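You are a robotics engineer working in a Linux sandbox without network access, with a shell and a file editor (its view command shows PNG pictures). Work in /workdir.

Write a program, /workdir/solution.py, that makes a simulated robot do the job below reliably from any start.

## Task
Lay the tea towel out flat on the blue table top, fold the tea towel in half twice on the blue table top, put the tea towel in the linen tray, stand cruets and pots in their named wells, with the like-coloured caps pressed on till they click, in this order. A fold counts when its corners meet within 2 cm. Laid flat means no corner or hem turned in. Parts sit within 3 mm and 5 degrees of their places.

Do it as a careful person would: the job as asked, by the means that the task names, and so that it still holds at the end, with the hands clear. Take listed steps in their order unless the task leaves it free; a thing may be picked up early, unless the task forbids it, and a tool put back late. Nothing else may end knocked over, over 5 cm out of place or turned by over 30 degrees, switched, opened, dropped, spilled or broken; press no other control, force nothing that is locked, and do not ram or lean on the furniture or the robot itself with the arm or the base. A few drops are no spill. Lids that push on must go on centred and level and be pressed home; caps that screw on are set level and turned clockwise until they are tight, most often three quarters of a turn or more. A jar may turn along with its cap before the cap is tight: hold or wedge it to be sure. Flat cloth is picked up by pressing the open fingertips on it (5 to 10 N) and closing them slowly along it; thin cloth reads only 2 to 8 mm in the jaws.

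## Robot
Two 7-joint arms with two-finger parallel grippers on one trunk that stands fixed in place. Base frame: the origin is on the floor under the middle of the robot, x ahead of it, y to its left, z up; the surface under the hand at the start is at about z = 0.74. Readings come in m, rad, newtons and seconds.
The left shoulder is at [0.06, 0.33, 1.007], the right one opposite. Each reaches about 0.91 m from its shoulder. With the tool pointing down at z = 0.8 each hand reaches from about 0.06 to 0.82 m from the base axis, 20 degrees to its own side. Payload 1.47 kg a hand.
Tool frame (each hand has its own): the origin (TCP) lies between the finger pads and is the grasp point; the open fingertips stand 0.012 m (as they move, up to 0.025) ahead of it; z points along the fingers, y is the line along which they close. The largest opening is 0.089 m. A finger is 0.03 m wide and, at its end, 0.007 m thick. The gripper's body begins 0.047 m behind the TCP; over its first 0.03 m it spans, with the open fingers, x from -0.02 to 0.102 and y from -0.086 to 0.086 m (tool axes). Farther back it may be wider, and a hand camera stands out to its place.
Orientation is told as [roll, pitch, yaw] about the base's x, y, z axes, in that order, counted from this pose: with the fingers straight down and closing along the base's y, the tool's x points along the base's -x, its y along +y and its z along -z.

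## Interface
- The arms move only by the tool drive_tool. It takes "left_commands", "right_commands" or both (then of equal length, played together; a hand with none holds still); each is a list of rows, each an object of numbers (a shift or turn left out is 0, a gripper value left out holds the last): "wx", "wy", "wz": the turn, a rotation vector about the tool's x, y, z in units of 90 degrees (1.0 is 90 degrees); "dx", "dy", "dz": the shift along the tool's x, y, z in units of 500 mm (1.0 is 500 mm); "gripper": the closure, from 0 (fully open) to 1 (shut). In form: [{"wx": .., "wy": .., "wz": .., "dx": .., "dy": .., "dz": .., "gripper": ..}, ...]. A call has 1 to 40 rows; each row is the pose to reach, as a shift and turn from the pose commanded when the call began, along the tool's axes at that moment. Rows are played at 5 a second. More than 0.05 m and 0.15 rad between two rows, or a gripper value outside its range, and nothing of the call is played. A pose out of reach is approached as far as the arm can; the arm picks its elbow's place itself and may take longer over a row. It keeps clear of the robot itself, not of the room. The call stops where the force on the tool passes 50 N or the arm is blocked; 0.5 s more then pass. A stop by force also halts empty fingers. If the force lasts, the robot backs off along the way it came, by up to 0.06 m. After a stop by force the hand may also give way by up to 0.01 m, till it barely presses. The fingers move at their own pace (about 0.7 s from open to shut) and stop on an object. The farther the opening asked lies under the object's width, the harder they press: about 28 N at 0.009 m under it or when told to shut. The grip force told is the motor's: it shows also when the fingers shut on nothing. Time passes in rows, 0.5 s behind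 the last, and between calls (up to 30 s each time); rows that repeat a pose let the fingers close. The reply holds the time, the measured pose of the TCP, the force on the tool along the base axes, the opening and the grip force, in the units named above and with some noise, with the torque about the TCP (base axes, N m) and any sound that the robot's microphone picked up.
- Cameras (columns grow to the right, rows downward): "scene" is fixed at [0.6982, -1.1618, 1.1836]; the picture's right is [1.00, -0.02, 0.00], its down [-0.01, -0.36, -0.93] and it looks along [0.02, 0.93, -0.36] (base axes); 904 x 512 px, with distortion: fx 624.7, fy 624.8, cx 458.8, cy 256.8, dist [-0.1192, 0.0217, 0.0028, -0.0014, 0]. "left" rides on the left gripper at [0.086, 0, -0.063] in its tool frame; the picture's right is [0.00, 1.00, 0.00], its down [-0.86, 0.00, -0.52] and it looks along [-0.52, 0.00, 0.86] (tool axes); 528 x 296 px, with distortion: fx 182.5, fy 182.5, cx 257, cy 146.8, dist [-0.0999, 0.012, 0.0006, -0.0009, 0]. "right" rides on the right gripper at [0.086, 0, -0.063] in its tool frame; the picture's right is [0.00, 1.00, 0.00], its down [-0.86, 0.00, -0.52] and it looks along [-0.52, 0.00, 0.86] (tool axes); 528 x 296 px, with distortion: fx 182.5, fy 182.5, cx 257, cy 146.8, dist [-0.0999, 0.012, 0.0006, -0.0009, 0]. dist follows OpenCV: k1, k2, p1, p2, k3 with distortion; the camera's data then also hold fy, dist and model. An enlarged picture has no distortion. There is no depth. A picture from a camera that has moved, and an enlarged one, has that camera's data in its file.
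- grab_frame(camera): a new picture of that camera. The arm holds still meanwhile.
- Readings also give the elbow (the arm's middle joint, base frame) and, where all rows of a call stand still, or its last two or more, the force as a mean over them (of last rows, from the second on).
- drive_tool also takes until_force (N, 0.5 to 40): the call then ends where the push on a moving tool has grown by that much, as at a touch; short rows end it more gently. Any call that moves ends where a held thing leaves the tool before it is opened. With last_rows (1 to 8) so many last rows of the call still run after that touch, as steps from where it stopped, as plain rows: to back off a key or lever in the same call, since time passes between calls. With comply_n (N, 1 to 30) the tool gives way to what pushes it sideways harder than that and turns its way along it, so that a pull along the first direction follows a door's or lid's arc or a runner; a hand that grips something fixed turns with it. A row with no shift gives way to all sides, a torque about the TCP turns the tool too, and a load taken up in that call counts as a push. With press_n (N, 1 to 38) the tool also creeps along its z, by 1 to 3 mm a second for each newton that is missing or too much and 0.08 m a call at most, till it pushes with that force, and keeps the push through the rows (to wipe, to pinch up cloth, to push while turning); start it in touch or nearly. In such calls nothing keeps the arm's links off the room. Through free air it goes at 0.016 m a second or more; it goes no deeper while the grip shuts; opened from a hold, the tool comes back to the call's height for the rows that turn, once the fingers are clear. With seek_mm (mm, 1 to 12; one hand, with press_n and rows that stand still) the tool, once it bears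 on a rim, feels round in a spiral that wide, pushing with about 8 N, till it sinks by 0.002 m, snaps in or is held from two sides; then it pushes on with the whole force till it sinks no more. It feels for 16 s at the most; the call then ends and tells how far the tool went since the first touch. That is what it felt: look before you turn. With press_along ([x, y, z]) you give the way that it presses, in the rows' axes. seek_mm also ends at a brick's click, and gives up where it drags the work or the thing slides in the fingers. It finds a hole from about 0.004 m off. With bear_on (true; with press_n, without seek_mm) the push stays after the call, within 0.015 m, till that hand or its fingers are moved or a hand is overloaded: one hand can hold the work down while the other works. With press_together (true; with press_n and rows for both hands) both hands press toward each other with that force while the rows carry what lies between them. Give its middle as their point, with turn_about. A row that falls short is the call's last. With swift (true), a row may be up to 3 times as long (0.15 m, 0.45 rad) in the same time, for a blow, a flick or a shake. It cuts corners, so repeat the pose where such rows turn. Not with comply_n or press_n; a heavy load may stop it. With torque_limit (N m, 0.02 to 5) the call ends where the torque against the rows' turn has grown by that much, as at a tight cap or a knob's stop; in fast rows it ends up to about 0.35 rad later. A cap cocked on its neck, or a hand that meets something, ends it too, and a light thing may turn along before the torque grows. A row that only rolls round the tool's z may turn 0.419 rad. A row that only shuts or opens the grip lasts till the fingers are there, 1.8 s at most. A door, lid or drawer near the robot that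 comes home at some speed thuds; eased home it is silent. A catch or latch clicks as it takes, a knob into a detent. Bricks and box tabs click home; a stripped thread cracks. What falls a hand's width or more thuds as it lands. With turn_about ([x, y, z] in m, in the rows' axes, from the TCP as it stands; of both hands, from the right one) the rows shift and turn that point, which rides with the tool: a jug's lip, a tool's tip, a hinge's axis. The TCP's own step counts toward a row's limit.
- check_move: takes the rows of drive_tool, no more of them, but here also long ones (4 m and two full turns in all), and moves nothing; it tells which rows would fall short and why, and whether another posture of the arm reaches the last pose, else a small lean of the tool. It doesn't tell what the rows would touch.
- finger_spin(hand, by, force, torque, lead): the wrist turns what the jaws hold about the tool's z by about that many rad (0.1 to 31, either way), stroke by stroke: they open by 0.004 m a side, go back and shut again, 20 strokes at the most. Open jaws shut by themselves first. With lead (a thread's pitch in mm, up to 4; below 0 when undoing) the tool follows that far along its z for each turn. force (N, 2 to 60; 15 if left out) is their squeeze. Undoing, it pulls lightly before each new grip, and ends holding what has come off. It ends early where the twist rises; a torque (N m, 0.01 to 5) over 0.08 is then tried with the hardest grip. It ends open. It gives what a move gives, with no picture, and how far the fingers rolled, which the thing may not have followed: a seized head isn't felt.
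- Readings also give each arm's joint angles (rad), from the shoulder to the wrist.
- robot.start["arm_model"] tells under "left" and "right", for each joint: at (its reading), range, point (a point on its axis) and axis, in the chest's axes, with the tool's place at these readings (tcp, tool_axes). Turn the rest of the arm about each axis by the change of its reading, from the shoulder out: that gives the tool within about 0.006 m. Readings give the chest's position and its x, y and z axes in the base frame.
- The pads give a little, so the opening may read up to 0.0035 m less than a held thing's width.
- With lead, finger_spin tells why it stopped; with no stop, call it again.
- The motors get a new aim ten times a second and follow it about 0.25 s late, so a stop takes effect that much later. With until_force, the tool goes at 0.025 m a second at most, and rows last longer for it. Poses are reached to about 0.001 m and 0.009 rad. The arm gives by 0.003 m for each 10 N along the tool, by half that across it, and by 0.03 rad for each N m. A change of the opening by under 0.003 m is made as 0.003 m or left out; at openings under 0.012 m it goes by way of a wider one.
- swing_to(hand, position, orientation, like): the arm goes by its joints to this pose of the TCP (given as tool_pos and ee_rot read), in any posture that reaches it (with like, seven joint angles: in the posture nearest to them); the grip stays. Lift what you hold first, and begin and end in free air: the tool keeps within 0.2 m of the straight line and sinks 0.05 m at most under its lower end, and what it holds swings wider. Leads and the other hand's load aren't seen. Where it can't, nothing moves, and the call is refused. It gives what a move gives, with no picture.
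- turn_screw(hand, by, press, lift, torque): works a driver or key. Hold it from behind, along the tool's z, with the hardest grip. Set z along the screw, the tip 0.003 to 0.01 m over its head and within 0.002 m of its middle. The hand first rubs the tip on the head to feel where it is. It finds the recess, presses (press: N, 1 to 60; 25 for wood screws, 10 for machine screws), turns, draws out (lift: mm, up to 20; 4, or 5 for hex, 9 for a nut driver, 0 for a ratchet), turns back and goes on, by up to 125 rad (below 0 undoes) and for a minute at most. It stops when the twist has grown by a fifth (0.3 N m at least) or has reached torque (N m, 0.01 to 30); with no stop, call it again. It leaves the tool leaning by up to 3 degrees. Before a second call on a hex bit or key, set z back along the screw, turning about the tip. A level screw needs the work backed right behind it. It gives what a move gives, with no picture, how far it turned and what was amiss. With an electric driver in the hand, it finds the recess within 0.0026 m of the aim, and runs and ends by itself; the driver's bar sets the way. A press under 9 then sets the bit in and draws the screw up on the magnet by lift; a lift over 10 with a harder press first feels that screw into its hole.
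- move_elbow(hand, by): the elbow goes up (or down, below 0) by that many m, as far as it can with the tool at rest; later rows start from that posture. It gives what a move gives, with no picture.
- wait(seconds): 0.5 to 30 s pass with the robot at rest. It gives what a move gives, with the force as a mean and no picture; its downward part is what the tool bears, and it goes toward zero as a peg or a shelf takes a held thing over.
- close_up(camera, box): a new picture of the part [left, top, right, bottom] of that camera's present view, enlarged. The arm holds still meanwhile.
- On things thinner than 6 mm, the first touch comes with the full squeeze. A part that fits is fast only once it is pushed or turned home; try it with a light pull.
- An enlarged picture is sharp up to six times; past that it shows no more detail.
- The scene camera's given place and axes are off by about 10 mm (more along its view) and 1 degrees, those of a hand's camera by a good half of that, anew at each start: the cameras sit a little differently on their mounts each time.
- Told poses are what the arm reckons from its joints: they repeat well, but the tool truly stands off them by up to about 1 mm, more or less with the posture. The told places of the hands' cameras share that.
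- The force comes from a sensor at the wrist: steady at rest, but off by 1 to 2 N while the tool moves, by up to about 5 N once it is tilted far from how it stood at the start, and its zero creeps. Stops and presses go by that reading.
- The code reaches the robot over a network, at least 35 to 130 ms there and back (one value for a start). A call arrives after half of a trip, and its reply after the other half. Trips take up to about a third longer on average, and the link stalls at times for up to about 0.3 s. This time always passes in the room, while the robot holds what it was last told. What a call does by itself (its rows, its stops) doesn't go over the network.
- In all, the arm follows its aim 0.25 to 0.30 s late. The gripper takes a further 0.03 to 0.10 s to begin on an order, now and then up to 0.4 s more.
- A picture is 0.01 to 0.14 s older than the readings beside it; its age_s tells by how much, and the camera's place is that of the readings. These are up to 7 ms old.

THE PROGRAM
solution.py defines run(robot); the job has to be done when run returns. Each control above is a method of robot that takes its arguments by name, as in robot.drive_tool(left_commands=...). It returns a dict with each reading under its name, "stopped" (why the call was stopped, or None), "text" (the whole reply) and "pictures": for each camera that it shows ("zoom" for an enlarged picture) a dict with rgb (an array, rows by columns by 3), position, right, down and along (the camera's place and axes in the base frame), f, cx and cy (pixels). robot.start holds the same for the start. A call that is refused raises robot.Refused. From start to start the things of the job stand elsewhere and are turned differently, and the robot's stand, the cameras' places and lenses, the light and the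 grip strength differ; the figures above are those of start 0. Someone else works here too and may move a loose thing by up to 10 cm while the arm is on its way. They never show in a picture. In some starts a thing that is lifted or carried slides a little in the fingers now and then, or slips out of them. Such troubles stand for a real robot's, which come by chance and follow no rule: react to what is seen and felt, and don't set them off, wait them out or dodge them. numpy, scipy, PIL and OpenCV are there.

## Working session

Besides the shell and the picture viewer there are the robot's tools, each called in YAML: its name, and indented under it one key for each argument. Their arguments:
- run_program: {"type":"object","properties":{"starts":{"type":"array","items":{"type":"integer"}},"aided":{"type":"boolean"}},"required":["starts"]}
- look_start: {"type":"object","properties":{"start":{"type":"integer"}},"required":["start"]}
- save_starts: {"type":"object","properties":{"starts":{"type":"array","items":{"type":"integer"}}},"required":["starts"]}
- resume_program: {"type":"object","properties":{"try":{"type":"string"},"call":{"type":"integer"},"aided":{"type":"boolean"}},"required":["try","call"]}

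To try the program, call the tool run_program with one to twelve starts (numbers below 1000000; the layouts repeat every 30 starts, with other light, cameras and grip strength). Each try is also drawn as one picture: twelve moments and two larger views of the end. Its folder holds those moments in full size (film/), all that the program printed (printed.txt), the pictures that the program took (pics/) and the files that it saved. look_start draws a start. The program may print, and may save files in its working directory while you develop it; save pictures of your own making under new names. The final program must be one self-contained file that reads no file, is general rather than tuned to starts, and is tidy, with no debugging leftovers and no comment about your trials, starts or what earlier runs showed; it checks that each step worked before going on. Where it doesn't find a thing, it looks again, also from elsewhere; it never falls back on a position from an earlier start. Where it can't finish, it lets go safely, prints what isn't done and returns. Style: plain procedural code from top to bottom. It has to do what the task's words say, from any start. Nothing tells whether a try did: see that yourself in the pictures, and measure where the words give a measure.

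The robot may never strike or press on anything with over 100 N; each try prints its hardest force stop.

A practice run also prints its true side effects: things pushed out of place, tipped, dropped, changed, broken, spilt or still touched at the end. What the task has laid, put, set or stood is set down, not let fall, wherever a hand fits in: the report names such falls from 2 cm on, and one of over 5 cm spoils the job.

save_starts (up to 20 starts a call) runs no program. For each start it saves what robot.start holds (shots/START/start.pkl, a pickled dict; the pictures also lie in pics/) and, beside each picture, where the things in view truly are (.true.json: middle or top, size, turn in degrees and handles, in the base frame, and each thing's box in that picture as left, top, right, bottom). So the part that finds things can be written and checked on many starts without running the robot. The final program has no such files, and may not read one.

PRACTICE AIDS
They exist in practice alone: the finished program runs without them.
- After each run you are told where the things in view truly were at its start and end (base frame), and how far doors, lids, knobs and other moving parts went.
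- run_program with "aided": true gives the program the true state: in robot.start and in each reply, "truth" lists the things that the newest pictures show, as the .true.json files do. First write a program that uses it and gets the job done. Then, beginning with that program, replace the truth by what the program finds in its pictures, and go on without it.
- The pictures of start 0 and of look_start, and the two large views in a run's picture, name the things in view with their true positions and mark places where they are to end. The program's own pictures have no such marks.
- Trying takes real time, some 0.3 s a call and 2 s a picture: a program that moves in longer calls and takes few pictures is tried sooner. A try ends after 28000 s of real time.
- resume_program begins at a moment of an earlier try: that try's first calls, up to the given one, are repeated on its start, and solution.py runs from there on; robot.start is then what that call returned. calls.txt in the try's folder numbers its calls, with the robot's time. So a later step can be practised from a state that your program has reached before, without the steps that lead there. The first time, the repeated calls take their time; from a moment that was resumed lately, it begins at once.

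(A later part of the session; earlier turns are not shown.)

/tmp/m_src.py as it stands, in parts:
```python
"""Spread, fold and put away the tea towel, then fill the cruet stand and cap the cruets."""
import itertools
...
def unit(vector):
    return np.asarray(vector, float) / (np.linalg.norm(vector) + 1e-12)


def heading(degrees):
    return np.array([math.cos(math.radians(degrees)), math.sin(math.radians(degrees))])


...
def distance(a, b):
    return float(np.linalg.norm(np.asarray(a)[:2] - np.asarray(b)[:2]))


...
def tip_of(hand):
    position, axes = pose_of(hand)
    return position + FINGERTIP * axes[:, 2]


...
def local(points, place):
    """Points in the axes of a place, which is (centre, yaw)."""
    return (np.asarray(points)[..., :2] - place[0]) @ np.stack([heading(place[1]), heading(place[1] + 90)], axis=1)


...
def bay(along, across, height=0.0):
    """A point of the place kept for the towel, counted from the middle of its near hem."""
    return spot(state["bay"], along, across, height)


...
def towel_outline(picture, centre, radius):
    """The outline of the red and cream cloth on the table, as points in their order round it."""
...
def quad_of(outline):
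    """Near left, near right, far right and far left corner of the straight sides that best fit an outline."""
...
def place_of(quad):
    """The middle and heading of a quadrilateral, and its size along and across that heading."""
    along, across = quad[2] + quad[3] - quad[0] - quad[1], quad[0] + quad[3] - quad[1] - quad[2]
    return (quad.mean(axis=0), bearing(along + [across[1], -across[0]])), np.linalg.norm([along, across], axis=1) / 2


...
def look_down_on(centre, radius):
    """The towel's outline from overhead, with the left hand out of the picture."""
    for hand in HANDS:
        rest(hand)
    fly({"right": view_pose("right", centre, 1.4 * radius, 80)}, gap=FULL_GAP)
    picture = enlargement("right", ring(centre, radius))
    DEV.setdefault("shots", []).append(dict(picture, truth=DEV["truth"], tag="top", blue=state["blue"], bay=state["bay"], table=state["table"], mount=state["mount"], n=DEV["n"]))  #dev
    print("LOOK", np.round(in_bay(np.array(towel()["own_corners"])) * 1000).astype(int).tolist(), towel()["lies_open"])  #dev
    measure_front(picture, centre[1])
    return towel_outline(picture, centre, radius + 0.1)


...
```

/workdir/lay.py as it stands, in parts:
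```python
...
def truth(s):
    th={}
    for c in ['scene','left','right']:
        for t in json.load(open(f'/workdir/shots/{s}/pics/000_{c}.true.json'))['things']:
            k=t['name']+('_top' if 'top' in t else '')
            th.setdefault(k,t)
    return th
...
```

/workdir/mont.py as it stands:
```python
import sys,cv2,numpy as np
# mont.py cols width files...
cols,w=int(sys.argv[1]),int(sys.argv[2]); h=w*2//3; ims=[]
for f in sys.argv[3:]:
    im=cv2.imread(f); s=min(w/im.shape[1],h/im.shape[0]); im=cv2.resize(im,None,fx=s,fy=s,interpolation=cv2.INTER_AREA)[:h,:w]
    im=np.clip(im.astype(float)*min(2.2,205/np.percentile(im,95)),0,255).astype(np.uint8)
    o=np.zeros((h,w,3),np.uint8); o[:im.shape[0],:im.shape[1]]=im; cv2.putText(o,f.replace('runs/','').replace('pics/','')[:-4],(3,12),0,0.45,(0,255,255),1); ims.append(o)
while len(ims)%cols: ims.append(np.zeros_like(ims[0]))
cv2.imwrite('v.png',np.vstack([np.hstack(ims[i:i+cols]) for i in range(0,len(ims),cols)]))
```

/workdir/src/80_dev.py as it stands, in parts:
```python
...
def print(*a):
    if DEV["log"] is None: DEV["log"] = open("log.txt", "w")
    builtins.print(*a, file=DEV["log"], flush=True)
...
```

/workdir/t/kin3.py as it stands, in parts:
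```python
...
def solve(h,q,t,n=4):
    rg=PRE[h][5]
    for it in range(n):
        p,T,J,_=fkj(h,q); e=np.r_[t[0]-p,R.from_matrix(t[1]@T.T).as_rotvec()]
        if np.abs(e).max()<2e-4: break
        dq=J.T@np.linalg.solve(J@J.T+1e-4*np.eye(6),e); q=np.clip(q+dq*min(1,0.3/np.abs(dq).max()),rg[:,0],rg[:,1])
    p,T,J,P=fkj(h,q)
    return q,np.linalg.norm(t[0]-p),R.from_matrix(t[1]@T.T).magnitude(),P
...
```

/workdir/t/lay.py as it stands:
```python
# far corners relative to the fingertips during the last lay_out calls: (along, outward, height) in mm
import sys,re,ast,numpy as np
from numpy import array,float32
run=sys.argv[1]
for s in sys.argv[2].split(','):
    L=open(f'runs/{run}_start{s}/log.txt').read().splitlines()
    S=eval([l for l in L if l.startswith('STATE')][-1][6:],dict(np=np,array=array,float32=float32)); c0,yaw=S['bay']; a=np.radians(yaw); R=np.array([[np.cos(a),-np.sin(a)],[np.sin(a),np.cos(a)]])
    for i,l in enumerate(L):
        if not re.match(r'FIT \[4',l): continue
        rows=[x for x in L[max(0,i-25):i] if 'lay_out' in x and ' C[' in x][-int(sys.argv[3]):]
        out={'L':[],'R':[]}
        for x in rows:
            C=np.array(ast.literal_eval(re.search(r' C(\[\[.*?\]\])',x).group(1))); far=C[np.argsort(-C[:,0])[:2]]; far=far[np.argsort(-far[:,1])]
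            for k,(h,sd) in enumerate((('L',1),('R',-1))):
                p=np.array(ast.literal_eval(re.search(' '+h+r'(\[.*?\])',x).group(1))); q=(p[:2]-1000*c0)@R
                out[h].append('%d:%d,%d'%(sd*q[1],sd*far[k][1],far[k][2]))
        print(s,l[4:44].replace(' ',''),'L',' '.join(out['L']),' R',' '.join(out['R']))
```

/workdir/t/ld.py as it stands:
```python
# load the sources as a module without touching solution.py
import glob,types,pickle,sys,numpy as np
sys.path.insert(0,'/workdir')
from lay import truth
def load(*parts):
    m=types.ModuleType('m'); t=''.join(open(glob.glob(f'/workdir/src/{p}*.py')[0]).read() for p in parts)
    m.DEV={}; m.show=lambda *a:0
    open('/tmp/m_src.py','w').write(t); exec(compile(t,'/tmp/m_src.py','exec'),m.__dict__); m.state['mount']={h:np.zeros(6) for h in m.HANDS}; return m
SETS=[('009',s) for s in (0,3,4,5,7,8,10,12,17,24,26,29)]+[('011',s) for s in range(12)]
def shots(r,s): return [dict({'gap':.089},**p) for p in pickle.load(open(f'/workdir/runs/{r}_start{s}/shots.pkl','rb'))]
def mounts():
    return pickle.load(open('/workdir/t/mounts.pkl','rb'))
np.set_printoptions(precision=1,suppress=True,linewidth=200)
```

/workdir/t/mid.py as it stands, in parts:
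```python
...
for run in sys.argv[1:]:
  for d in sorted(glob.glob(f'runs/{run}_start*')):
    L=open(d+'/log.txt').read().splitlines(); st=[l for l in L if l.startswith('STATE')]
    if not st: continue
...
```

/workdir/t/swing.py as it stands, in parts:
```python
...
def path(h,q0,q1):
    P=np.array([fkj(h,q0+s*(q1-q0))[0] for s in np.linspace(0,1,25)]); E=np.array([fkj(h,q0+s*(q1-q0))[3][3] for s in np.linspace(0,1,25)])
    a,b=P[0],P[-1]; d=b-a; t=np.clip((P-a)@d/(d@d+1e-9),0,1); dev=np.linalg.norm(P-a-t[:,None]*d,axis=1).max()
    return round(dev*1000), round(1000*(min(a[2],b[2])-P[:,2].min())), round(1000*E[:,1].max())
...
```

```bash
cd /workdir && cat > t/mid2.py <<'E'
import sys; sys.path.insert(0,'/workdir/t')
from ld import *
import re,ast,glob
from numpy import array,float32
m=load(10,20,30,35,40,45); S=m.state; m.print=lambda *a:0
def apex(outline,az):
    index=int(np.argmax(outline@m.heading(az))); tip=outline[index]; sides=[]
    for way in (1,-1):
        walk=np.roll(outline,-index,axis=0)[::way]; reach=np.linalg.norm(walk-tip,axis=1)
        sides.append(walk[np.argmax(reach>0.006):np.argmax(reach>=0.035)+1])
    ways=np.array([m.unit(s[-1]-s[0]) for s in sides]); n=ways[:,::-1]*[-1,1]
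    return np.linalg.solve(n,[(s@k).mean() for s,k in zip(sides,n)])
for run in sys.argv[1:]:
  for d in sorted(glob.glob(f'runs/{run}_start*')):
    L=open(d+'/log.txt').read().splitlines(); st=[l for l in L if l.startswith('STATE')]
    if not st: continue
    S.update(eval(st[-1][6:],dict(np=np,array=array,float32=float32)))
    shots_=[p for p in pickle.load(open(d+'/shots.pkl','rb')) if p.get('tag')=='top']
    tf=[t for t in shots_[0]['truth'] if 'blue' in t['name'] or 'table' in t['name']]
    for p in shots_:
        t=next(t for t in p['truth'] if t['name']=='tea towel')
        if t['lies_open']<0.93: continue
        T=np.array(t['own_corners'])[:,:2]; o=m.towel_outline(p,m.bay(.24,0),.43); q=m.quad_of(o); T=np.array([T[np.argmin(np.linalg.norm(T-c,axis=1))] for c in q])
        A=np.array([apex(o,S['bay'][1]+a) for a in (135,-135,-45,45)])
        c=T.mean(0); z=(T-c)@[1,1j]; e=(A-T)@[1,1j]; k=np.linalg.lstsq(np.c_[np.ones(4),z],e,rcond=None)[0]
        print(d[5:].replace('_start',':'),'ex',np.round(1000*e.real).astype(int),'ey',np.round(1000*e.imag).astype(int),'shift %.1f %.1f scale %.0f rot %.0f'%(1000*k[0].real,1000*k[0].imag,1000*k[1].real,1000*k[1].imag),'cam',np.round(1000*(p['position']-[*c,.74])).astype(int),'quad-apex x',np.round(1000*(q-A)[:,0]).astype(int))
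E
python3 t/mid2.py 057
```

```text
057:12 ex [-3  0  2 -4] ey [-5 -2  5  2] shift -1.2 0.1 scale -2 rot 15 cam [ -2  -1 463] quad-apex x [ -3  -2 -10  -3]
057:12 ex [-4 -2  0 -4] ey [-4 -2  5  3] shift -2.4 0.5 scale -1 rot 13 cam [  2   3 461] quad-apex x [-1 -2  0 -6]
057:13 ex [ 1  1 -1 -4] ey [ -2   2 -15   3] shift -0.6 -3.2 scale -1 rot -8 cam [ -1 -14 460] quad-apex x [-2 -2 -4  4]
057:13 ex [ 1  3  0 11] ey [-1  3  7  7] shift 4.0 4.1 scale 4 rot 5 cam [ -6   2 461] quad-apex x [ -4  -4 -15  -8]
057:14 ex [1 2 2 0] ey [1 5 5 5] shift 1.3 4.2 scale -3 rot 4 cam [ 14   2 462] quad-apex x [-3  0 -2 -3]
057:14 ex [-2  4  2  0] ey [1 5 4 3] shift 0.9 3.4 scale -3 rot 4 cam [ 12  -8 461] quad-apex x [ 1 -2 -3  2]
057:15 ex [-2 -1 -3 -3] ey [ 1  2  4 -2] shift -2.1 1.4 scale -6 rot -0 cam [  1  -4 461] quad-apex x [-2 -2 -1 -3]
057:15 ex [ 2 -1 -4 -2] ey [-1  1  2 -1] shift -1.1 0.6 scale -8 rot -3 cam [  1  -3 463] quad-apex x [-4  0 -3 -4]
057:16 ex [1 2 1 4] ey [ 0  8  2 -1] shift 1.8 2.2 scale -4 rot -6 cam [ 14   5 463] quad-apex x [-5 -6  1 -6]
057:16 ex [-1 -1  1  3] ey [-1  3  2  3] shift 0.5 1.6 scale 4 rot 1 cam [ 15  -7 462] quad-apex x [ 0  0 -4  0]
057:17 ex [ 2 -2 -1 -2] ey [-1  6  1 -2] shift -0.6 1.4 scale -7 rot -6 cam [ -3   0 463] quad-apex x [-2 -2 -7 -1]
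057:18 ex [ 1 -3 15  1] ey [ 1 13  4  1] shift 3.5 4.7 scale 6 rot -4 cam [ 19   2 464] quad-apex x [ -3   2 -10   1]
057:18 ex [ 4  1  3 29] ey [ 1  5  1 19] shift 9.4 6.5 scale 25 rot -1 cam [ 24  10 463] quad-apex x [-3 -2 -7 -5]
057:18 ex [ 0 -1 -1  7] ey [ 4  7  2 24] shift 1.3 9.3 scale 13 rot 8 cam [ 16  20 462] quad-apex x [-1  0  1 -5]
057:19 ex [-3 -3 -1  3] ey [ 5  6  0 -1] shift -0.7 2.4 scale 4 rot -11 cam [ 16   1 461] quad-apex x [-1 -2  0  1]
057:19 ex [-2 -1  0  4] ey [ 3  7 -1 -1] shift 0.3 1.9 scale 3 rot -11 cam [ 15  -1 462] quad-apex x [-4 -3  2 -1]
057:20 ex [-3 -3  3  1] ey [ 3  3  0 -1] shift -0.6 1.3 scale 7 rot -4 cam [ 13   6 460] quad-apex x [-3 -1 -5 -1]
057:26 ex [1 1 1 0] ey [-1  2  3 -1] shift 0.7 1.0 scale -4 rot 1 cam [ 20   4 462] quad-apex x [-4 -2  1 -3]
057:26 ex [-2  1  0  3] ey [-1  7  2  2] shift 0.5 2.4 scale -1 rot -1 cam [ 18  11 463] quad-apex x [-1 -1  6 -9]
057:29 ex [-3 -1 -5  2] ey [-1 -1  1  2] shift -1.9 0.4 scale 2 rot 2 cam [ 12   4 461] quad-apex x [-2 -3  4 -5]
057:7 ex [-4  2  0 -1] ey [-1  0  6  4] shift -0.8 2.3 scale -0 rot 12 cam [-45 -24 464] quad-apex x [-1 -4 -9 -6]
```

```bash
cd /workdir && cat t/os.py | head -30; python3 t/os.py 057 12,14 '^FIT \[2' -1 4 480; grep -n -A22 'STAGE fold1' runs/057_start12/log.txt | cut -c1-260 | tail -24
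```

```text
# os.py run starts regex which(-1 last o-picture before the match) cols width
import sys,re,glob,subprocess,os,cv2
run,starts,rx=sys.argv[1],sys.argv[2].split(','),sys.argv[3]; offs=[int(x) for x in sys.argv[4].split(',')]; files=[]
for s in starts:
    d=f'runs/{run}_start{s}'; n=0; hits=[]
    for l in open(d+'/log.txt'):
        m=re.match(r'(\d+) ',l)
        if m: n=int(m.group(1))
        if re.search(rx,l): hits.append(n)
    pics=sorted(glob.glob(d+'/o[0-9]*.png'),key=lambda p:int(p.split('/o')[-1][:-4])); nums=[int(p.split('/o')[-1][:-4]) for p in pics]
    for n in hits[:int(os.environ.get('N',9))]:
        i=next((k for k,x in enumerate(nums) if x>n+1),len(nums))
        for o in offs:
            p=pics[max(0,min(i+o,len(pics)-1))]; im=cv2.imread(p); cv2.putText(im,f'{s}:{p.split("/o")[-1][:-4]}',(5,25),0,0.9,(255,255,255),2)
            q=f'/tmp/os{len(files)}.png'; cv2.imwrite(q,im); files.append(q)
subprocess.run(['python3','mont.py',sys.argv[5],sys.argv[6]]+files)
--
340:STAGE fold1
341-360 fly<pinch t717/2689 L[598,-50,815] F[1,0,-1] g43.9/0 R[597,-296,816] F[0,0,0] g43.9/0 C[[484,145,4],[464,-157,1],[-1,-153,1],[9,158,1]] o0.98
342-361 pinch<fold_by_middle t719/2692 L[600,-50,768] F[1,0,-1] g43.9/0 R[598,-298,767] F[1,0,0] g43.9/0 C[[484,145,4],[464,-157,1],[-1,-153,1],[9,158,1]] o0.98
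343-362 pinch<fold_by_middle t724/2711 L[600,-52,766] F[-1,0,8] g3.2/4 R[599,-296,767] F[0,0,7] g2.9/4 C[[469,149,3],[455,-161,1],[18,-153,1],[32,159,1]] o0.92
344-TORQUE [([0.01, 0.18, 0.0], array([ 0.6, -2.1, -2.3])), ([0.0, 0.04, 0.01], array([ 1.8,  0.7, -0.9]))]
345-363 squeeze<pinch t726/2716 L[600,-51,766] F[0,-1,4] g2.4/28 R[598,-296,767] F[1,0,3] g2.4/28 C[[469,149,3],[454,-161,1],[18,-153,1],[32,159,1]] o0.91
346-364 set_gap<pinch t726/2718 L[600,-51,766] F[0,-1,4] g2.4/29 R[598,-296,767] F[1,0,3] g2.4/28 C[[469,149,3],[454,-161,1],[18,-153,1],[32,159,1]] o0.91
347-GRIP [0.0024, 0.0024]
348-365 trail<fold_by_middle t729/2731 L[539,-52,1014] F[1,0,-1] g2.4/28 R[537,-293,1016] F[1,0,0] g2.4/28 C[[200,148,11],[172,-158,30],[161,-149,29],[195,151,46]] o0.07
349-366 trail<fold_by_middle t732/2743 L[278,-50,943] F[1,0,-1] g2.4/28 R[279,-291,944] F[0,0,0] g2.4/28 C[[-72,151,-60],[-93,-156,-42],[-106,-147,-40],[-75,153,-27]] o0.07
350-367 trail<fold_by_middle t736/2764 L[591,-49,778] F[0,0,-1] g2.4/28 R[591,-292,776] F[0,0,0] g2.4/28 C[[1,156,1],[10,-162,1],[10,-147,5],[30,165,1]] o0.49
351-368 open_ahead<fold_by_middle t738/2770 L[642,-49,779] F[1,0,-1] g60.4/0 R[641,-292,777] F[0,0,0] g59.5/0 C[[1,156,1],[10,-162,1],[10,-147,5],[29,165,1]] o0.51
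352-369 rise<open_ahead t740/2773 L[638,-48,964] F[0,0,-1] g60.4/0 R[640,-292,966] F[1,0,0] g59.5/0 C[[1,156,1],[10,-162,1],[10,-147,5],[29,165,1]] o0.51
353-370 swing<rest t743/2777 L[419,300,1120] F[1,0,-1] g60.4/0 C[[1,156,1],[10,-162,1],[10,-147,5],[29,165,1]] o0.51
354-371 swing<rest t746/2780 R[370,-520,1120] F[1,0,0] g59.5/0 C[[1,156,1],[10,-162,1],[10,-147,5],[29,165,1]] o0.51
355-372 fly<look_down_on t750/2784 R[491,-232,1017] F[1,0,0] g88.3/0 C[[1,156,1],[10,-162,1],[10,-147,5],[29,165,1]] o0.51
356-LOOK [[1, 156], [10, -162], [10, -147], [29, 165]] 0.51
357-FRONT 252 0.3289999999999985
358-FIT [238. 317.] [6. 6. 3. 2.] [-6.  7.]
359-MATCH [[-28, -9], [0, -15]] max 328
360-STAGE fold2
361-374 fly<drag t756/2794 L[563,-58,805] F[1,0,-1] g0.0/21 R[408,-278,805] F[1,0,0] g0.0/23 C[[1,156,1],[10,-162,1],[10,-147,5],[29,165,1]] o0.51
362-375 drag<give_quarter_turn t758/2798 L[562,-59,771] F[0,0,-1] g0.0/21 R[408,-278,772] F[0,0,0] g0.0/23 C[[1,156,1],[10,-162,1],[10,-147,5],[29,165,1]] o0.51
```

View /workdir/v.png

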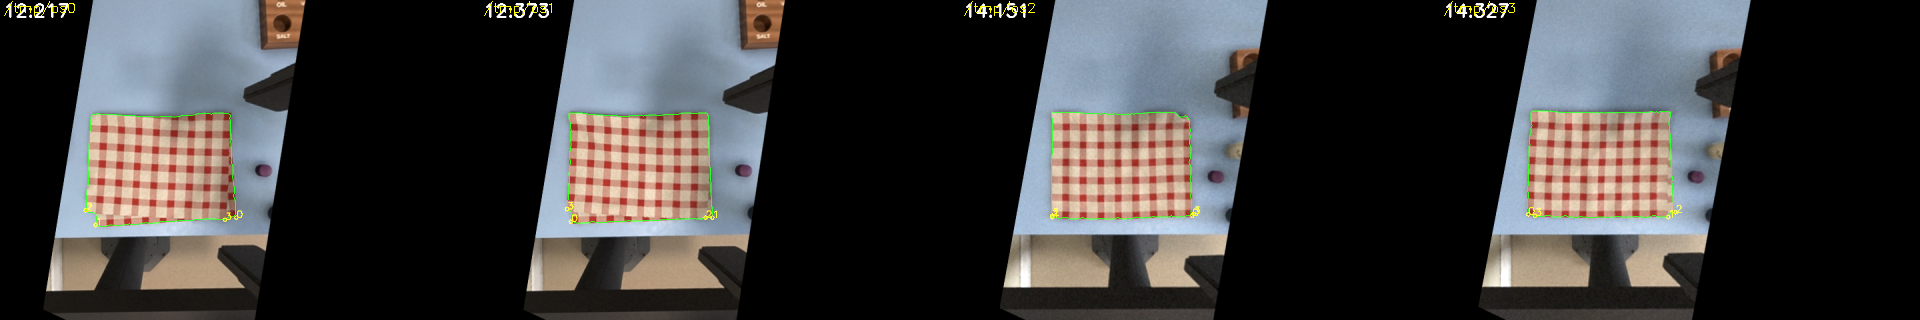

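```bash
cd /workdir && cat > t/side.py <<'E'
import sys; sys.path.insert(0,'/workdir/t')
from ld import *
import re,ast,glob
from numpy import array,float32
m=load(10,20,30,35,40,45); S=m.state; m.print=lambda *a:0
out=[]
for run in sys.argv[1:]:
  for d in sorted(glob.glob(f'runs/{run}_start*')):
    L=open(d+'/log.txt').read().splitlines(); st=[l for l in L if l.startswith('STATE')]
    if not st: continue
    S.update(eval(st[-1][6:],dict(np=np,array=array,float32=float32)))
    try: shots_=[p for p in pickle.load(open(d+'/shots.pkl','rb')) if p.get('tag')=='top']
    except Exception: continue
    n=0; ns=set()
    for i,l in enumerate(L):
        g=re.match(r'(\d+) ',l)
        if g: n=int(g.group(1))
        if l.startswith('FIT'): ns.add(n+1)
    for p in shots_:
        if p['n'] not in ns: continue
        t=next(t for t in p['truth'] if t['name']=='tea towel'); T=np.array(t['own_corners'])[:,:2]
        try: o=m.towel_outline(p,m.bay(.2,0),.43); q=m.quad_of(o)
        except m.Trouble: continue
        place,size=m.place_of(q); tips=np.array([o[np.argmax(o@m.heading(place[1]+a))] for a in (135,-135,-45,45)])
        loc=m.local(tips,place); ol=m.local(o,place)
        ext=[np.ptp(ol[s*ol[:,1]>size[1]/2-0.05,0]) for s in (1,-1)]; ext2=[np.ptp(ol[s*ol[:,0]>size[0]/2-0.05,1]) for s in (-1,1)]
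        if t['lies_open']>.9:
            T=np.array([T[np.argmin(np.linalg.norm(T-c,axis=1))] for c in tips]); e=m.local(tips,place)-m.local(T,place)
            out.append((0,0,d[5:],'tip mid err',np.round(500*(e[[0,1],0]+e[[3,2],0]),1)))
        elif t['lies_open']>.4:
            e=[T[0]-T[3],T[1]-T[2]]; e=[m.local(x+place[0],place) for x in e]
            out.append((1,round(1000*max(np.linalg.norm(x) for x in e)),d[5:],np.round(1000*np.array(e)).astype(int).tolist(),'size',np.round(1000*size),'ext',np.round(1000*np.array(ext)),np.round(1000*np.array(ext2))))
        else:
            loc=m.local(T,place); out.append((2,round(1000*max(m.distance(a,b) for a in T for b in T)),d[5:],np.round(1000*np.ptp(loc,axis=0)),'size',np.round(1000*size),'ext',np.round(1000*np.array(ext)),np.round(1000*np.array(ext2))))
for o in sorted(out,key=lambda o:o[:2]): print(*o)
E
python3 t/side.py 055 056 057
```

```text
0 0 056_start12 tip mid err [ 2.6 -3.8]
0 0 056_start12 tip mid err [-4.8  0. ]
0 0 056_start13 tip mid err [-0.5 -2. ]
0 0 056_start14 tip mid err [-0.3 -1.9]
0 0 056_start15 tip mid err [ 0.8 -1.3]
0 0 056_start16 tip mid err [-0.1  0.3]
0 0 056_start17 tip mid err [-2.7 -6.4]
0 0 056_start19 tip mid err [ 6.4 -2.1]
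0 0 056_start19 tip mid err [-0.2 10.5]
0 0 056_start20 tip mid err [-0.5 -1.3]
0 0 056_start20 tip mid err [8.5 1.8]
0 0 056_start26 tip mid err [ 5.3 -1.5]
0 0 056_start26 tip mid err [-1.  2.]
0 0 056_start7 tip mid err [ 2.5 -0.1]
0 0 057_start12 tip mid err [-5.  -0.1]
0 0 057_start12 tip mid err [-4.2  0.2]
0 0 057_start13 tip mid err [-0.5 -0.7]
0 0 057_start13 tip mid err [ 3.5 -1.5]
0 0 057_start14 tip mid err [1. 3.]
0 0 057_start14 tip mid err [1.5 1.8]
0 0 057_start15 tip mid err [-1.4 -4.5]
0 0 057_start15 tip mid err [-0.1 -1.4]
0 0 057_start16 tip mid err [0.2 1.6]
0 0 057_start16 tip mid err [ 1.5 -0.6]
0 0 057_start17 tip mid err [-0.9 -2.6]
0 0 057_start18 tip mid err [0.8 6.9]
0 0 057_start18 tip mid err [15.5 -0.1]
0 0 057_start18 tip mid err [ 4.7 -0.5]
0 0 057_start19 tip mid err [-0.7 -2.2]
0 0 057_start19 tip mid err [ 0.3 -0.8]
0 0 057_start20 tip mid err [-2.5 -1.9]
0 0 057_start26 tip mid err [-0.   0.4]
0 0 057_start26 tip mid err [-1.5  1.3]
0 0 057_start29 tip mid err [-1.2 -3.9]
0 0 057_start7 tip mid err [-3.5 -0.2]
1 1 056_start14 [[-1, 1], [-1, -1]] size [236. 313.] ext [240. 239.] [318. 311.]
1 1 056_start7 [[1, 0], [-1, 0]] size [237. 314.] ext [240. 237.] [320. 312.]
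1 2 057_start26 [[1, -1], [2, 0]] size [236. 312.] ext [240. 238.] [318. 309.]
1 3 056_start17 [[2, 1], [3, 0]] size [236. 312.] ext [239. 237.] [318. 309.]
1 3 057_start15 [[-1, 0], [-2, 2]] size [237. 315.] ext [239. 238.] [318. 317.]
1 3 057_start19 [[1, -1], [1, 3]] size [239. 316.] ext [242. 242.] [323. 316.]
1 3 057_start19 [[2, -2], [1, 0]] size [236. 316.] ext [242. 242.] [323. 314.]
1 4 056_start12 [[-2, 2], [-4, 2]] size [236. 311.] ext [239. 240.] [317. 311.]
1 4 056_start15 [[3, -3], [3, -2]] size [235. 310.] ext [240. 239.] [317. 308.]
1 4 056_start20 [[1, -4], [0, -1]] size [235. 313.] ext [237. 238.] [320. 312.]
1 4 057_start15 [[3, -2], [-1, 0]] size [236. 314.] ext [237. 240.] [319. 313.]
1 4 057_start20 [[0, 2], [2, 3]] size [237. 316.] ext [242. 240.] [323. 314.]
1 5 057_start14 [[-5, 2], [-3, 0]] size [235. 312.] ext [240. 236.] [317. 311.]
1 6 056_start26 [[-2, -1], [-4, 4]] size [237. 313.] ext [242. 239.] [317. 312.]
1 6 057_start17 [[0, 1], [0, 6]] size [235. 313.] ext [238. 240.] [317. 313.]
1 9 057_start16 [[-2, 9], [3, 8]] size [238. 318.] ext [239. 243.] [326. 314.]
1 10 056_start13 [[-3, 9], [-4, 9]] size [235. 315.] ext [237. 237.] [321. 312.]
1 10 057_start26 [[-1, -10], [-2, -7]] size [236. 316.] ext [240. 240.] [324. 313.]
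1 12 056_start16 [[0, 12], [0, 5]] size [237. 315.] ext [239. 239.] [321. 312.]
1 13 057_start16 [[-3, 8], [-5, 12]] size [237. 318.] ext [240. 241.] [324. 316.]
1 20 057_start14 [[2, 15], [-10, 17]] size [236. 320.] ext [237. 237.] [330. 315.]
1 29 057_start12 [[-28, -8], [0, -15]] size [238. 317.] ext [250. 239.] [325. 315.]
1 39 057_start12 [[3, -25], [-33, -22]] size [240. 325.] ext [254. 241.] [336. 318.]
2 5 057_start20 [4. 4.] size [162. 240.] ext [161. 165.] [248. 242.]
2 6 057_start17 [6. 0.] size [160. 239.] ext [162. 161.] [243. 239.]
2 9 057_start15 [9. 5.] size [160. 238.] ext [161. 164.] [246. 240.]
2 9 057_start16 [9. 3.] size [162. 241.] ext [161. 167.] [252. 242.]
2 9 057_start19 [9. 6.] size [161. 241.] ext [161. 164.] [249. 246.]
2 9 057_start26 [8. 6.] size [158. 240.] ext [158. 161.] [246. 244.]
2 11 057_start14 [10.  6.] size [159. 240.] ext [161. 161.] [248. 242.]
2 17 056_start14 [17.  4.] size [162. 238.] ext [161. 166.] [248. 239.]
2 17 057_start26 [15.  7.] size [162. 238.] ext [161. 167.] [249. 240.]
2 18 056_start16 [18.  6.] size [163. 238.] ext [162. 165.] [248. 239.]
2 18 056_start7 [18.  9.] size [160. 237.] ext [161. 161.] [248. 239.]
2 19 057_start16 [18.  8.] size [162. 242.] ext [161. 167.] [251. 245.]
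2 20 056_start13 [20.  6.] size [160. 236.] ext [161. 165.] [248. 238.]
2 20 057_start14 [20. 12.] size [162. 239.] ext [161. 165.] [245. 242.]
2 20 057_start19 [20.  3.] size [163. 242.] ext [164. 167.] [251. 244.]
2 28 056_start26 [24. 18.] size [163. 237.] ext [164. 168.] [248. 239.]
2 40 057_start12 [24. 33.] size [163. 248.] ext [164. 169.] [254. 255.]
2 231 056_start12 [192. 137.] size [169. 236.] ext [161. 175.] [245. 240.]
2 271 056_start17 [250. 105.] size [188. 238.] ext [169. 207.] [245. 238.]
2 283 056_start20 [256. 152.] size [207. 230.] ext [185. 223.] [248. 231.]
```

```bash
cd /workdir && cat t/f2e.py; python3 t/f2e.py 057 14,15,16,17,19,20,26 'fold_by_hem|scoop<fold|look_down_on<put' 2>&1 | cut -c1-200 | head -120
```

```text
# fold 2: true corners in the table-front frame at each look, and the hands
import sys,re,ast,glob,numpy as np
from numpy import array,float32
sys.path.insert(0,'/workdir'); from lay import truth
run=sys.argv[1]
for s in sys.argv[2].split(','):
    L=open(f'runs/{run}_start{s}/log.txt').read().splitlines()
    S=eval([l for l in L if l.startswith('STATE')][-1][6:],dict(np=np,array=array,float32=float32)); c0,yaw=S['bay']; a=np.radians(yaw); R=np.array([[np.cos(a),-np.sin(a)],[np.sin(a),np.cos(a)]])
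    front=1000*(truth(int(s)%30)['blue table top_top']['top'][0]-.35) if 'blue table top_top' in truth(int(s)%30) else 330
    on=0
    for l in L:
        if l.startswith('STAGE'): on=l=='STAGE fold2'; on and print('--',s)
        if not on: continue
        if l.startswith(('OVERHANG','AIM','GRIP','FAR')): print('   ',re.sub(r'\{.*\}|np.float64','',l)[:60]); continue
        if ' C[' in l and re.search(sys.argv[3],l):
            C=np.array(ast.literal_eval(re.search(r' C(\[\[.*?\]\])',l).group(1))); W=np.c_[C[:,:2]@R.T+1000*c0-[front,0],C[:,2]].round().astype(int)
            H=[(np.array(ast.literal_eval(x))-[front,0,740]).round().astype(int).tolist() for x in re.findall(r' [LR](\[.*?\])',l)]
            print('   ',l.split()[1][:14],str(H).replace(' ',''),str(W.tolist()).replace(' ',''))
-- 14
    OVERHANG [(4.8), (18.3)]  0.3304999999999985
    OVERHANG [(13.8), (21.2)]  0.3307499999999983
    scoop<fold_by_ [[11,87,4],[12,-66,5]] [[294,-105,4],[-20,-93,5],[-18,-91,-3],[295,-102,1]]
    scoop<fold_by_ [[3,88,41],[2,-68,41]] [[294,-105,4],[5,-92,35],[5,-89,32],[295,-102,1]]
    GRIP [0.0023, 0.0032]
    lead<fold_by_h [[142,84,155],[139,-71,155]] [[294,-105,4],[140,-95,147],[139,-92,145],[295,-102,1]]
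    FAR left [ -3.5 -12.5]
    FAR right [-0.5 -0.5]
    AIM -1.7631157567813744 0.106731355
    lead<fold_by_h [[268,81,45],[263,-72,45]] [[294,-105,4],[264,-96,37],[263,-94,36],[295,-102,1]]
    open_ahead<fol [[317,80,45],[313,-74,45]] [[294,-105,3],[290,-101,4],[285,-99,6],[295,-102,1]]
-- 14
    OVERHANG [(12.2), (15.3)]  0.33024999999999693
    scoop<fold_by_ [[11,77,4],[12,-77,4]] [[-17,-109,-5],[298,-116,3],[314,-108,1],[-4,-110,1]]
    scoop<fold_by_ [[2,78,42],[1,-77,42]] [[2,-104,39],[298,-116,3],[314,-108,1],[1,-106,20]]
    GRIP [0.0029, 0.0023]
    lead<fold_by_h [[140,77,155],[141,-77,154]] [[141,-104,151],[298,-116,3],[314,-108,1],[133,-105,135]]
    FAR left [ 8.5 -6.5]
    FAR right [-0.5  5.5]
    AIM -0.852612736170812 0.11020901
    lead<fold_by_h [[283,81,45],[280,-74,44]] [[281,-101,41],[297,-116,3],[313,-109,1],[272,-102,25]]
    open_ahead<fol [[333,80,45],[329,-75,44]] [[314,-105,6],[297,-116,3],[313,-109,1],[294,-104,11]]
-- 15
    OVERHANG [(3.7), (0.7)]  0.3304999999999985
    OVERHANG [(8.3), (8.2)]  0.3292499999999983
    scoop<fold_by_ [[16,57,4],[17,-97,5]] [[308,-153,1],[-10,-149,0],[-11,-148,1],[306,-155,6]]
    scoop<fold_by_ [[3,57,42],[2,-97,42]] [[308,-153,1],[-2,-147,26],[-2,-147,29],[306,-155,6]]
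    GRIP [0.0027, 0.0027]
    lead<fold_by_h [[139,57,155],[139,-98,154]] [[308,-152,1],[130,-148,141],[131,-147,144],[306,-155,6]]
    FAR left [-0.5  1. ]
    FAR right [1.  2.5]
    AIM -0.6263510670915764 0.12942724
    lead<fold_by_h [[284,53,45],[282,-99,46]] [[308,-153,1],[275,-148,29],[286,-148,37],[307,-155,6]]
    open_ahead<fol [[333,53,44],[331,-99,46]] [[308,-153,1],[304,-152,8],[313,-151,7],[307,-156,4]]
-- 15
    OVERHANG [(-14.3), (6.7)]  0.33074999999999716
    OVERHANG [(5.2), (18.8)]  0.32949999999999696
    OVERHANG [(9.7), (20.2)]  0.32974999999999677
-- 16
    OVERHANG [(9.7), (9.7)]  0.3304999999999985
    scoop<fold_by_ [[18,77,4],[20,-77,4]] [[-12,-121,-2],[305,-117,1],[313,-120,2],[-3,-119,2]]
    scoop<fold_by_ [[4,77,41],[3,-77,42]] [[0,-118,32],[301,-120,1],[309,-123,2],[3,-119,28]]
    GRIP [0.0027, 0.0027]
    lead<fold_by_h [[140,78,154],[142,-75,154]] [[135,-115,146],[301,-120,1],[309,-123,2],[136,-117,141]]
    FAR left [-6.5 -2. ]
    FAR right [-6.5  1. ]
    AIM 1.6821004031556441 0.12223088
    lead<fold_by_h [[278,77,45],[283,-77,44]] [[280,-118,35],[301,-120,1],[309,-123,2],[284,-119,31]]
    open_ahead<fol [[329,79,45],[332,-75,44]] [[300,-121,9],[301,-120,1],[309,-123,2],[300,-122,8]]
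-- 16
    OVERHANG [(11.2), (9.8)]  0.32924999999999716
    scoop<fold_by_ [[16,77,5],[17,-76,5]] [[-9,-125,2],[303,-118,2],[316,-114,1],[-3,-121,1]]
    scoop<fold_by_ [[4,78,42],[3,-78,42]] [[4,-122,35],[302,-119,2],[315,-115,1],[2,-119,21]]
    GRIP [0.0031, 0.0027]
    lead<fold_by_h [[137,80,154],[141,-72,156]] [[143,-116,148],[302,-118,2],[314,-115,1],[132,-111,138]]
    FAR left [ 7. -5.]
    FAR right [-2.  4.]
    AIM 0.02347095478700112 0.12406446
    lead<fold_by_h [[288,87,45],[289,-68,45]] [[298,-109,37],[302,-118,2],[314,-115,1],[289,-109,27]]
    open_ahead<fol [[339,87,45],[338,-67,44]] [[320,-113,5],[302,-118,2],[313,-115,1],[305,-110,12]]
-- 17
    OVERHANG [(12.8), (8.2)]  0.37999999999999856
    scoop<fold_by_ [[18,76,4],[18,-77,5]] [[309,-119,1],[-9,-120,2],[-5,-120,7],[310,-118,3]]
    scoop<fold_by_ [[3,77,42],[3,-77,42]] [[309,-119,1],[6,-118,29],[10,-119,30],[310,-118,3]]
    GRIP [0.0024, 0.0024]
    lead<fold_by_h [[140,77,155],[140,-77,154]] [[309,-119,1],[138,-117,141],[142,-117,141],[310,-118,3]]
    FAR left [-0.5  1. ]
    FAR right [-0.5  2.5]
    AIM 0.6006686018483407 0.11934296
    lead<fold_by_h [[282,77,46],[283,-76,45]] [[309,-119,1],[284,-116,32],[289,-116,33],[310,-119,4]]
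    open_ahead<fol [[331,77,45],[333,-76,45]] [[309,-119,1],[304,-119,9],[308,-119,6],[310,-119,3]]
-- 19
    OVERHANG [(6.8), (9.7)]  0.27949999999999847
    scoop<fold_by_ [[18,26,4],[17,-128,5]] [[310,-184,2],[-8,-179,1],[-7,-180,3],[309,-185,5]]
    scoop<fold_by_ [[2,28,42],[4,-127,42]] [[310,-184,2],[-1,-177,26],[3,-180,29],[309,-185,5]]
    GRIP [0.0026, 0.0026]
    lead<fold_by_h [[142,24,155],[138,-128,155]] [[310,-184,2],[133,-179,141],[135,-181,144],[310,-185,5]]
    FAR left [ 5.5 -0.5]
    FAR right [2.5 1. ]
    AIM -1.979130636216027 0.13045274
    lead<fold_by_h [[294,25,45],[288,-130,45]] [[311,-184,1],[294,-180,29],[298,-181,34],[310,-185,5]]
    open_ahead<fol [[343,23,44],[338,-131,44]] [[310,-184,1],[299,-183,7],[319,-183,2],[310,-186,3]]
-- 19
    OVERHANG [(3.8), (3.7)]  0.2794999999999973
    scoop<fold_by_ [[16,35,5],[17,-118,4]] [[314,-173,4],[-2,-169,1],[-2,-171,3],[313,-174,10]]
    scoop<fold_by_ [[3,37,42],[3,-118,42]] [[314,-173,4],[-1,-167,10],[3,-170,20],[313,-174,10]]
    GRIP [0.0019, 0.0026]
    lead<fold_by_h [[141,34,154],[139,-120,154]] [[314,-173,5],[117,-165,127],[137,-172,136],[313,-174,10]]
    FAR left [ 5.5 -0.5]
    FAR right [5.5 2.5]
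    AIM -0.9205720536878061 0.1306468
    lead<fold_by_h [[299,36,45],[296,-118,46]] [[318,-172,4],[303,-163,27],[308,-167,30],[318,-173,8]]
    open_ahead<fol [[348,36,44],[346,-118,46]] [[318,-172,4],[314,-167,8],[323,-169,6],[318,-173,6]]
-- 20
    OVERHANG [(8.3), (6.8)]  0.22849999999999843
    scoop<fold_by_ [[16,77,4],[17,-77,5]] [[306,-118,1],[-11,-116,-2],[-8,-117,8],[308,-118,3]]
    scoop<fold_by_ [[2,77,42],[1,-77,41]] [[306,-118,1],[1,-113,29],[2,-116,29],[308,-118,3]]
    GRIP [0.0029, 0.0029]
    lead<fold_by_h [[139,76,155],[138,-78,156]] [[306,-118,1],[134,-113,144],[138,-118,142],[308,-118,3]]
    FAR left [-2.   2.5]
    FAR right [-0.5  4. ]
    AIM 0.867458541322847 0.11770356
    lead<fold_by_h [[281,75,46],[284,-78,44]] [[306,-118,1],[280,-113,32],[280,-117,30],[308,-118,4]]
    open_ahead<fol [[331,76,44],[333,-78,43]] [[306,-118,1],[306,-115,10],[310,-118,9],[308,-119,3]]
-- 26
    OVERHANG [(16.7), (16.7)]  0.27799999999999847
    scoop<fold_by_ [[9,77,4],[10,-78,5]] [[301,-116,3],[-16,-119,-2],[-16,-121,-1],[300,-118,6]]
    scoop<fold_by_ [[0,77,42],[-1,-77,42]] [[301,-116,3],[0,-118,29],[1,-120,32],[300,-118,6]]
    GRIP [0.0027, 0.0027]
    lead<fold_by_h [[137,79,154],[140,-75,154]] [[301,-116,3],[138,-116,142],[140,-118,144],[300,-118,6]]
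    FAR left [-2.  -0.5]
    FAR right [1. 1.]
    AIM 1.7036368289588353 0.12286543
    lead<fold_by_h [[266,83,45],[270,-71,44]] [[302,-117,3],[272,-111,31],[274,-113,34],[301,-118,6]]
    open_ahead<fol [[315,84,45],[319,-70,44]] [[302,-117,2],[295,-112,7],[303,-114,5],[301,-118,5]]
-- 26
    OVERHANG [(12.2), (16.7)]  0.2779999999999973
    scoop<fold_by_ [[9,76,4],[8,-77,5]] [[305,-122,5],[-12,-121,8],[-18,-118,-6],[296,-121,3]]
    scoop<fold_by_ [[0,77,42],[0,-77,42]] [[305,-122,5],[6,-120,32],[-3,-116,30],[296,-121,3]]
```

```bash
cd /workdir; for s in 13 18; do grep -E 'lay_out' runs/057_start$s/log.txt | cut -c1-210 | head -20; done; cat res.py src/91_res.py; python3 - <<'E'
import sys; sys.path.insert(0,'/workdir')
from lay import truth
for s in range(30):
    t=truth(s); k=[n for n in t if 'tray' in n][0]; print(s, round(t['blue table top_top']['top'][0]-.35,2) if 'blue table top_top' in t else None, {a:b for a,b in t[k].items() if a in('centre','top','turn','yaw')}, end=' | ')
E
```

```text
201 trail<lay_out t359/1364 L[501,127,1283] F[0,0,0] g2.4/28 R[497,-89,1284] F[0,0,0] g2.4/28 C[[33,166,108],[81,-108,95],[123,-103,510],[124,112,507]] o0.13
202 pull_taut<lay_out t361/1371 L[500,134,1284] F[0,-1,0] g2.4/28 R[496,-96,1284] F[-1,2,0] g2.4/28 STOP stopped in row 1 (right hand): the force on the tool changed by as much as was asked; the  C[[24,175,109]
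203 trail<lay_out t363/1388 L[319,129,1124] F[0,0,0] g2.4/28 E[-25,370,1290] J[29,-28,6,118,3,90,34] R[320,-90,1125] F[0,0,0] g2.4/28 C[[-159,150,-47],[-82,-98,-61],[-63,-107,344],[-65,117,343]] o0.11
204 trail<lay_out t368/1419 L[819,134,796] F[0,0,0] g2.4/28 R[817,-93,795] F[0,0,0] g2.4/27 C[[-23,155,1],[-11,-159,1],[450,-109,27],[449,121,27]] o0.93
205 trail<lay_out t370/1430 L[827,118,777] F[0,0,0] g2.4/28 R[826,-80,775] F[0,0,1] g2.4/28 C[[-13,155,1],[2,-161,1],[460,-90,12],[458,106,11]] o0.90
206 trail<lay_out t372/1437 L[832,133,775] F[0,0,1] g2.4/28 R[832,-93,775] F[0,0,0] g2.4/28 C[[-11,154,1],[5,-162,1],[467,-111,10],[463,122,10]] o0.92
207 open_ahead<lay_out t374/1446 L[857,134,774] F[0,0,0] g49.6/0 R[857,-93,774] F[-1,0,0] g49.6/0 C[[-11,154,1],[5,-162,1],[470,-105,1],[462,151,1]] o0.95
285 trail<lay_out t545/2107 L[502,128,1283] F[0,0,0] g2.4/28 R[498,-88,1284] F[0,0,-1] g2.4/28 C[[128,-108,515],[116,100,507],[115,150,96],[84,-115,86]] o0.14
286 pull_taut<lay_out t546/2112 L[501,136,1283] F[0,-2,0] g2.4/28 R[497,-96,1284] F[0,1,0] g2.4/28 STOP stopped in row 1 (right hand): the force on the tool changed by as much as was asked; the  C[[128,-113,514
287 trail<lay_out t549/2125 L[319,130,1125] F[0,0,0] g2.4/28 R[319,-90,1125] F[0,0,0] g2.4/28 C[[-59,-108,348],[-74,105,345],[-118,175,-57],[-88,-115,-72]] o0.12
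288 trail<lay_out t554/2149 L[820,131,799] F[0,0,0] g2.4/28 R[819,-92,798] F[-1,0,0] g2.4/28 C[[452,-120,39],[441,105,26],[-13,157,2],[-5,-159,2]] o0.90
289 trail<lay_out t556/2158 L[827,118,776] F[0,0,1] g2.4/28 R[827,-79,776] F[-1,0,1] g2.4/27 C[[464,-101,18],[449,101,5],[-4,157,2],[4,-159,2]] o0.88
290 trail<lay_out t558/2165 L[833,133,775] F[1,0,1] g2.4/28 R[831,-94,774] F[-1,0,1] g2.4/28 C[[468,-115,15],[455,117,5],[-2,156,2],[6,-159,1]] o0.91
291 open_ahead<lay_out t560/2175 L[857,133,775] F[0,0,0] g50.0/0 R[856,-94,773] F[-1,0,0] g50.4/0 C[[484,-145,2],[458,126,1],[0,153,2],[9,-161,1]] o0.95
181 trail<lay_out t291/795 L[406,-22,1284] F[1,-1,0] g2.3/23 R[412,-236,1284] F[0,0,0] g2.3/23 C[[119,-116,506],[120,101,507],[75,125,92],[65,-178,111]] o0.14
182 pull_taut<lay_out t292/801 L[405,-13,1284] F[0,-2,0] g2.3/22 R[411,-243,1284] F[0,1,0] g2.3/23 STOP stopped in row 1 (left hand): the force on the tool changed by as much as was asked; the c C[[119,-124,506
183 trail<lay_out t294/813 L[226,-20,1125] F[0,0,0] g2.3/23 R[227,-240,1124] F[0,0,0] g2.3/23 C[[-66,-121,347],[-66,109,344],[-76,126,-62],[-126,-170,-50]] o0.12
184 trail<lay_out t300/837 L[731,-17,799] F[1,0,0] g2.3/23 R[737,-242,801] F[0,0,0] g2.3/23 C[[444,-122,23],[447,112,24],[-26,142,1],[-20,-173,4]] o0.94
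185 trail<lay_out t301/846 L[738,-31,777] F[0,-1,0] g2.3/23 R[746,-226,780] F[0,0,0] g2.3/23 C[[454,-105,1],[455,99,4],[-17,145,1],[-12,-172,4]] o0.90
186 trail<lay_out t303/854 L[743,-16,777] F[0,0,0] g2.3/23 R[750,-240,777] F[-1,0,1] g2.3/23 C[[457,-120,1],[460,115,3],[-15,145,1],[-11,-172,4]] o0.93
187 open_ahead<lay_out t305/861 L[768,-16,776] F[1,-1,0] g50.0/0 R[775,-240,778] F[0,0,0] g50.0/0 C[[454,-127,3],[456,152,1],[-15,145,1],[-11,-172,4]] o0.96
266 trail<lay_out t469/1555 L[406,-23,1283] F[0,-1,0] g2.3/23 R[412,-234,1285] F[0,0,-1] g2.3/12 C[[-11,142,104],[42,-137,99],[119,-114,510],[113,98,499]] o0.14
267 pull_taut<lay_out t470/1561 L[406,-12,1284] F[0,-2,1] g2.3/23 R[412,-243,1286] F[-1,1,0] g2.3/23 STOP stopped in row 2 (right hand): the force on the tool changed by as much as was asked; the  C[[60,147,97]
268 trail<lay_out t473/1572 L[222,-17,1125] F[0,0,0] g2.3/22 R[221,-240,1125] F[-1,0,0] g2.3/23 C[[-148,161,0],[-181,-140,1],[-73,-118,349],[-80,111,337]] o0.20
269 trail<lay_out t478/1595 L[730,-17,798] F[0,-1,1] g2.3/23 R[737,-238,800] F[0,0,0] g2.3/23 C[[-23,162,1],[-27,-152,1],[443,-113,23],[438,107,15]] o0.92
270 trail<lay_out t480/1602 L[738,-31,778] F[0,0,1] g2.3/23 R[746,-225,780] F[0,0,0] g2.3/23 C[[-14,163,1],[-19,-152,1],[453,-101,3],[443,85,1]] o0.90
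271 trail<lay_out t481/1607 L[743,-16,776] F[0,-1,0] g2.3/23 R[750,-240,778] F[0,0,0] g2.3/23 C[[-11,163,1],[-17,-151,1],[458,-116,2],[446,99,1]] o0.94
272 open_ahead<lay_out t483/1612 L[768,-16,777] F[0,0,0] g49.6/0 R[775,-240,778] F[0,0,0] g49.6/0 C[[-11,163,1],[-17,-151,1],[455,-149,1],[440,102,1]] o0.96
363 trail<lay_out t663/2276 L[405,-21,1284] F[0,-1,0] g2.3/23 R[409,-236,1284] F[0,0,0] g2.3/23 C[[40,-161,106],[107,90,90],[120,103,507],[115,-115,504]] o0.14
364 pull_taut<lay_out t664/2281 L[405,-14,1285] F[0,-2,1] g2.3/23 R[409,-244,1284] F[0,1,0] g2.3/23 STOP stopped in row 1 (left hand): the force on the tool changed by as much as was asked; the c C[[46,-157,103
365 trail<lay_out t667/2291 L[224,-18,1124] F[0,0,1] g2.3/23 R[223,-240,1125] F[0,0,0] g2.3/23 C[[-131,-157,-56],[-114,120,-66],[-68,113,342],[-71,-120,347]] o0.12
366 trail<lay_out t672/2313 L[731,-18,799] F[0,0,1] g2.3/22 R[735,-240,798] F[0,0,0] g2.3/23 C[[-26,-168,1],[-22,145,6],[448,110,24],[441,-120,20]] o0.92
367 trail<lay_out t674/2320 L[739,-31,780] F[0,-1,4] g2.3/23 R[746,-225,780] F[0,0,0] g2.3/23 C[[-16,-168,1],[-10,146,6],[452,96,8],[452,-105,3]] o0.89
368 trail<lay_out t675/2326 L[743,-16,775] F[0,-1,3] g2.7/23 R[750,-240,778] F[0,0,0] g2.3/23 C[[-14,-168,1],[-9,146,6],[457,105,4],[457,-121,2]] o0.92
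# res.py RUN_START trialfile "V = ..." : build a resume program
import sys,glob,re
st=[l for l in open(f'/workdir/runs/{sys.argv[1]}/log.txt') if l.startswith('STATE')][-1][6:]
t=''.join(open(glob.glob(f'/workdir/src/{p}*.py')[0]).read() for p in '10 20 30 35 40 45 50 80 91'.split())
t+='SAVED = '+st+'\n'+open('/workdir/'+sys.argv[2]).read()+'\n'+(sys.argv[3] if len(sys.argv)>3 else '')+'\n'
compile(t,'solution.py','exec'); open('/workdir/solution.py','w').write(t)
from numpy import array, float32
def resume(robot):
    state.update(robot=Spy(robot), reading=robot.start, heap=[], wells=None, done=[], taken=None)
    state.update(SAVED)
    DEV["cloth"] = 1
    call("wait", seconds=0.5)
    state["lens"] = {hand: snapshot(hand) for hand in HANDS}
    state["robot"].start["pictures"] = {"scene": state["robot"].grab_frame(camera="scene")["pictures"]["scene"]}
def true_quad():
    c = np.array(towel()["own_corners"])[:, :2]
    return c
def run(robot):
    resume(robot)
    try:
        trial()
    except (Trouble, robot.Refused) as trouble:
        print("TROUBLE", trouble)
        peek()
    finally:
        pickle.dump(DEV.get("shots"), open("shots.pkl", "wb"))
0 0.38 {'top': [0.635, 0.284, 0.745], 'yaw': -169.0} | 1 0.38 {'top': [0.691, 0.447, 0.745], 'yaw': 178.0} | 2 0.33 {'top': [0.63, 0.384, 0.745], 'yaw': 176.0} | 3 0.38 {'top': [0.672, 0.352, 0.745], 'yaw': -157.0} | 4 0.33 {'top': [0.518, 0.336, 0.745], 'yaw': 176.0} | 5 0.23 {'top': [0.564, 0.334, 0.745], 'yaw': -156.0} | 6 0.28 {'top': [0.504, 0.431, 0.745], 'yaw': 171.0} | 7 0.43 {'top': [0.695, 0.412, 0.745], 'yaw': -174.0} | 8 0.28 {'top': [0.471, 0.424, 0.745], 'yaw': -178.0} | 9 0.38 {'top': [0.66, 0.258, 0.745], 'yaw': 167.0} | 10 0.38 {'top': [0.612, 0.305, 0.745], 'yaw': -162.0} | 11 0.38 {'top': [0.675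, 0.37, 0.745], 'yaw': 174.0} | 12 0.33 {'top': [0.623, 0.226, 0.745], 'yaw': -155.0} | 13 0.38 {'top': [0.596, 0.387, 0.745], 'yaw': 179.0} | 14 0.33 {'top': [0.657, 0.488, 0.745], 'yaw': -178.0} | 15 0.33 {'top': [0.565, 0.278, 0.745], 'yaw': -155.0} | 16 0.33 {'top': [0.656, 0.33, 0.745], 'yaw': -159.0} | 17 0.38 {'top': [0.632, 0.266, 0.745], 'yaw': -178.0} | 18 0.28 {'top': [0.474, 0.238, 0.745], 'yaw': -177.0} | 19 0.28 {'top': [0.529, 0.239, 0.745], 'yaw': 158.0} | 20 0.23 {'top': [0.544, 0.336, 0.745], 'yaw': 165.0} | 21 0.28 {'top': [0.6, 0.485, 0.745], 'yaw': -179.0} | 22 0.33 {'top': [0.659, 0.414, 0.745], 'yaw': 164.0} | 23 0.33 {'top': [0.667, 0.317, 0.745], 'yaw': 163.0} | 24 None {'top': [0.678, 0.289, 0.745], 'yaw': 168.0} | 25 0.28 {'top': [0.581, 0.363, 0.745], 'yaw': -172.0} | 26 0.28 {'top': [0.535, 0.305, 0.745], 'yaw': 165.0} | 27 0.38 {'top': [0.64, 0.244, 0.745], 'yaw': 178.0} | 28 0.28 {'top': [0.53, 0.306, 0.745], 'yaw': 178.0} | 29 0.33 {'top': [0.559, 0.203, 0.745], 'yaw': -152.0} | 
```

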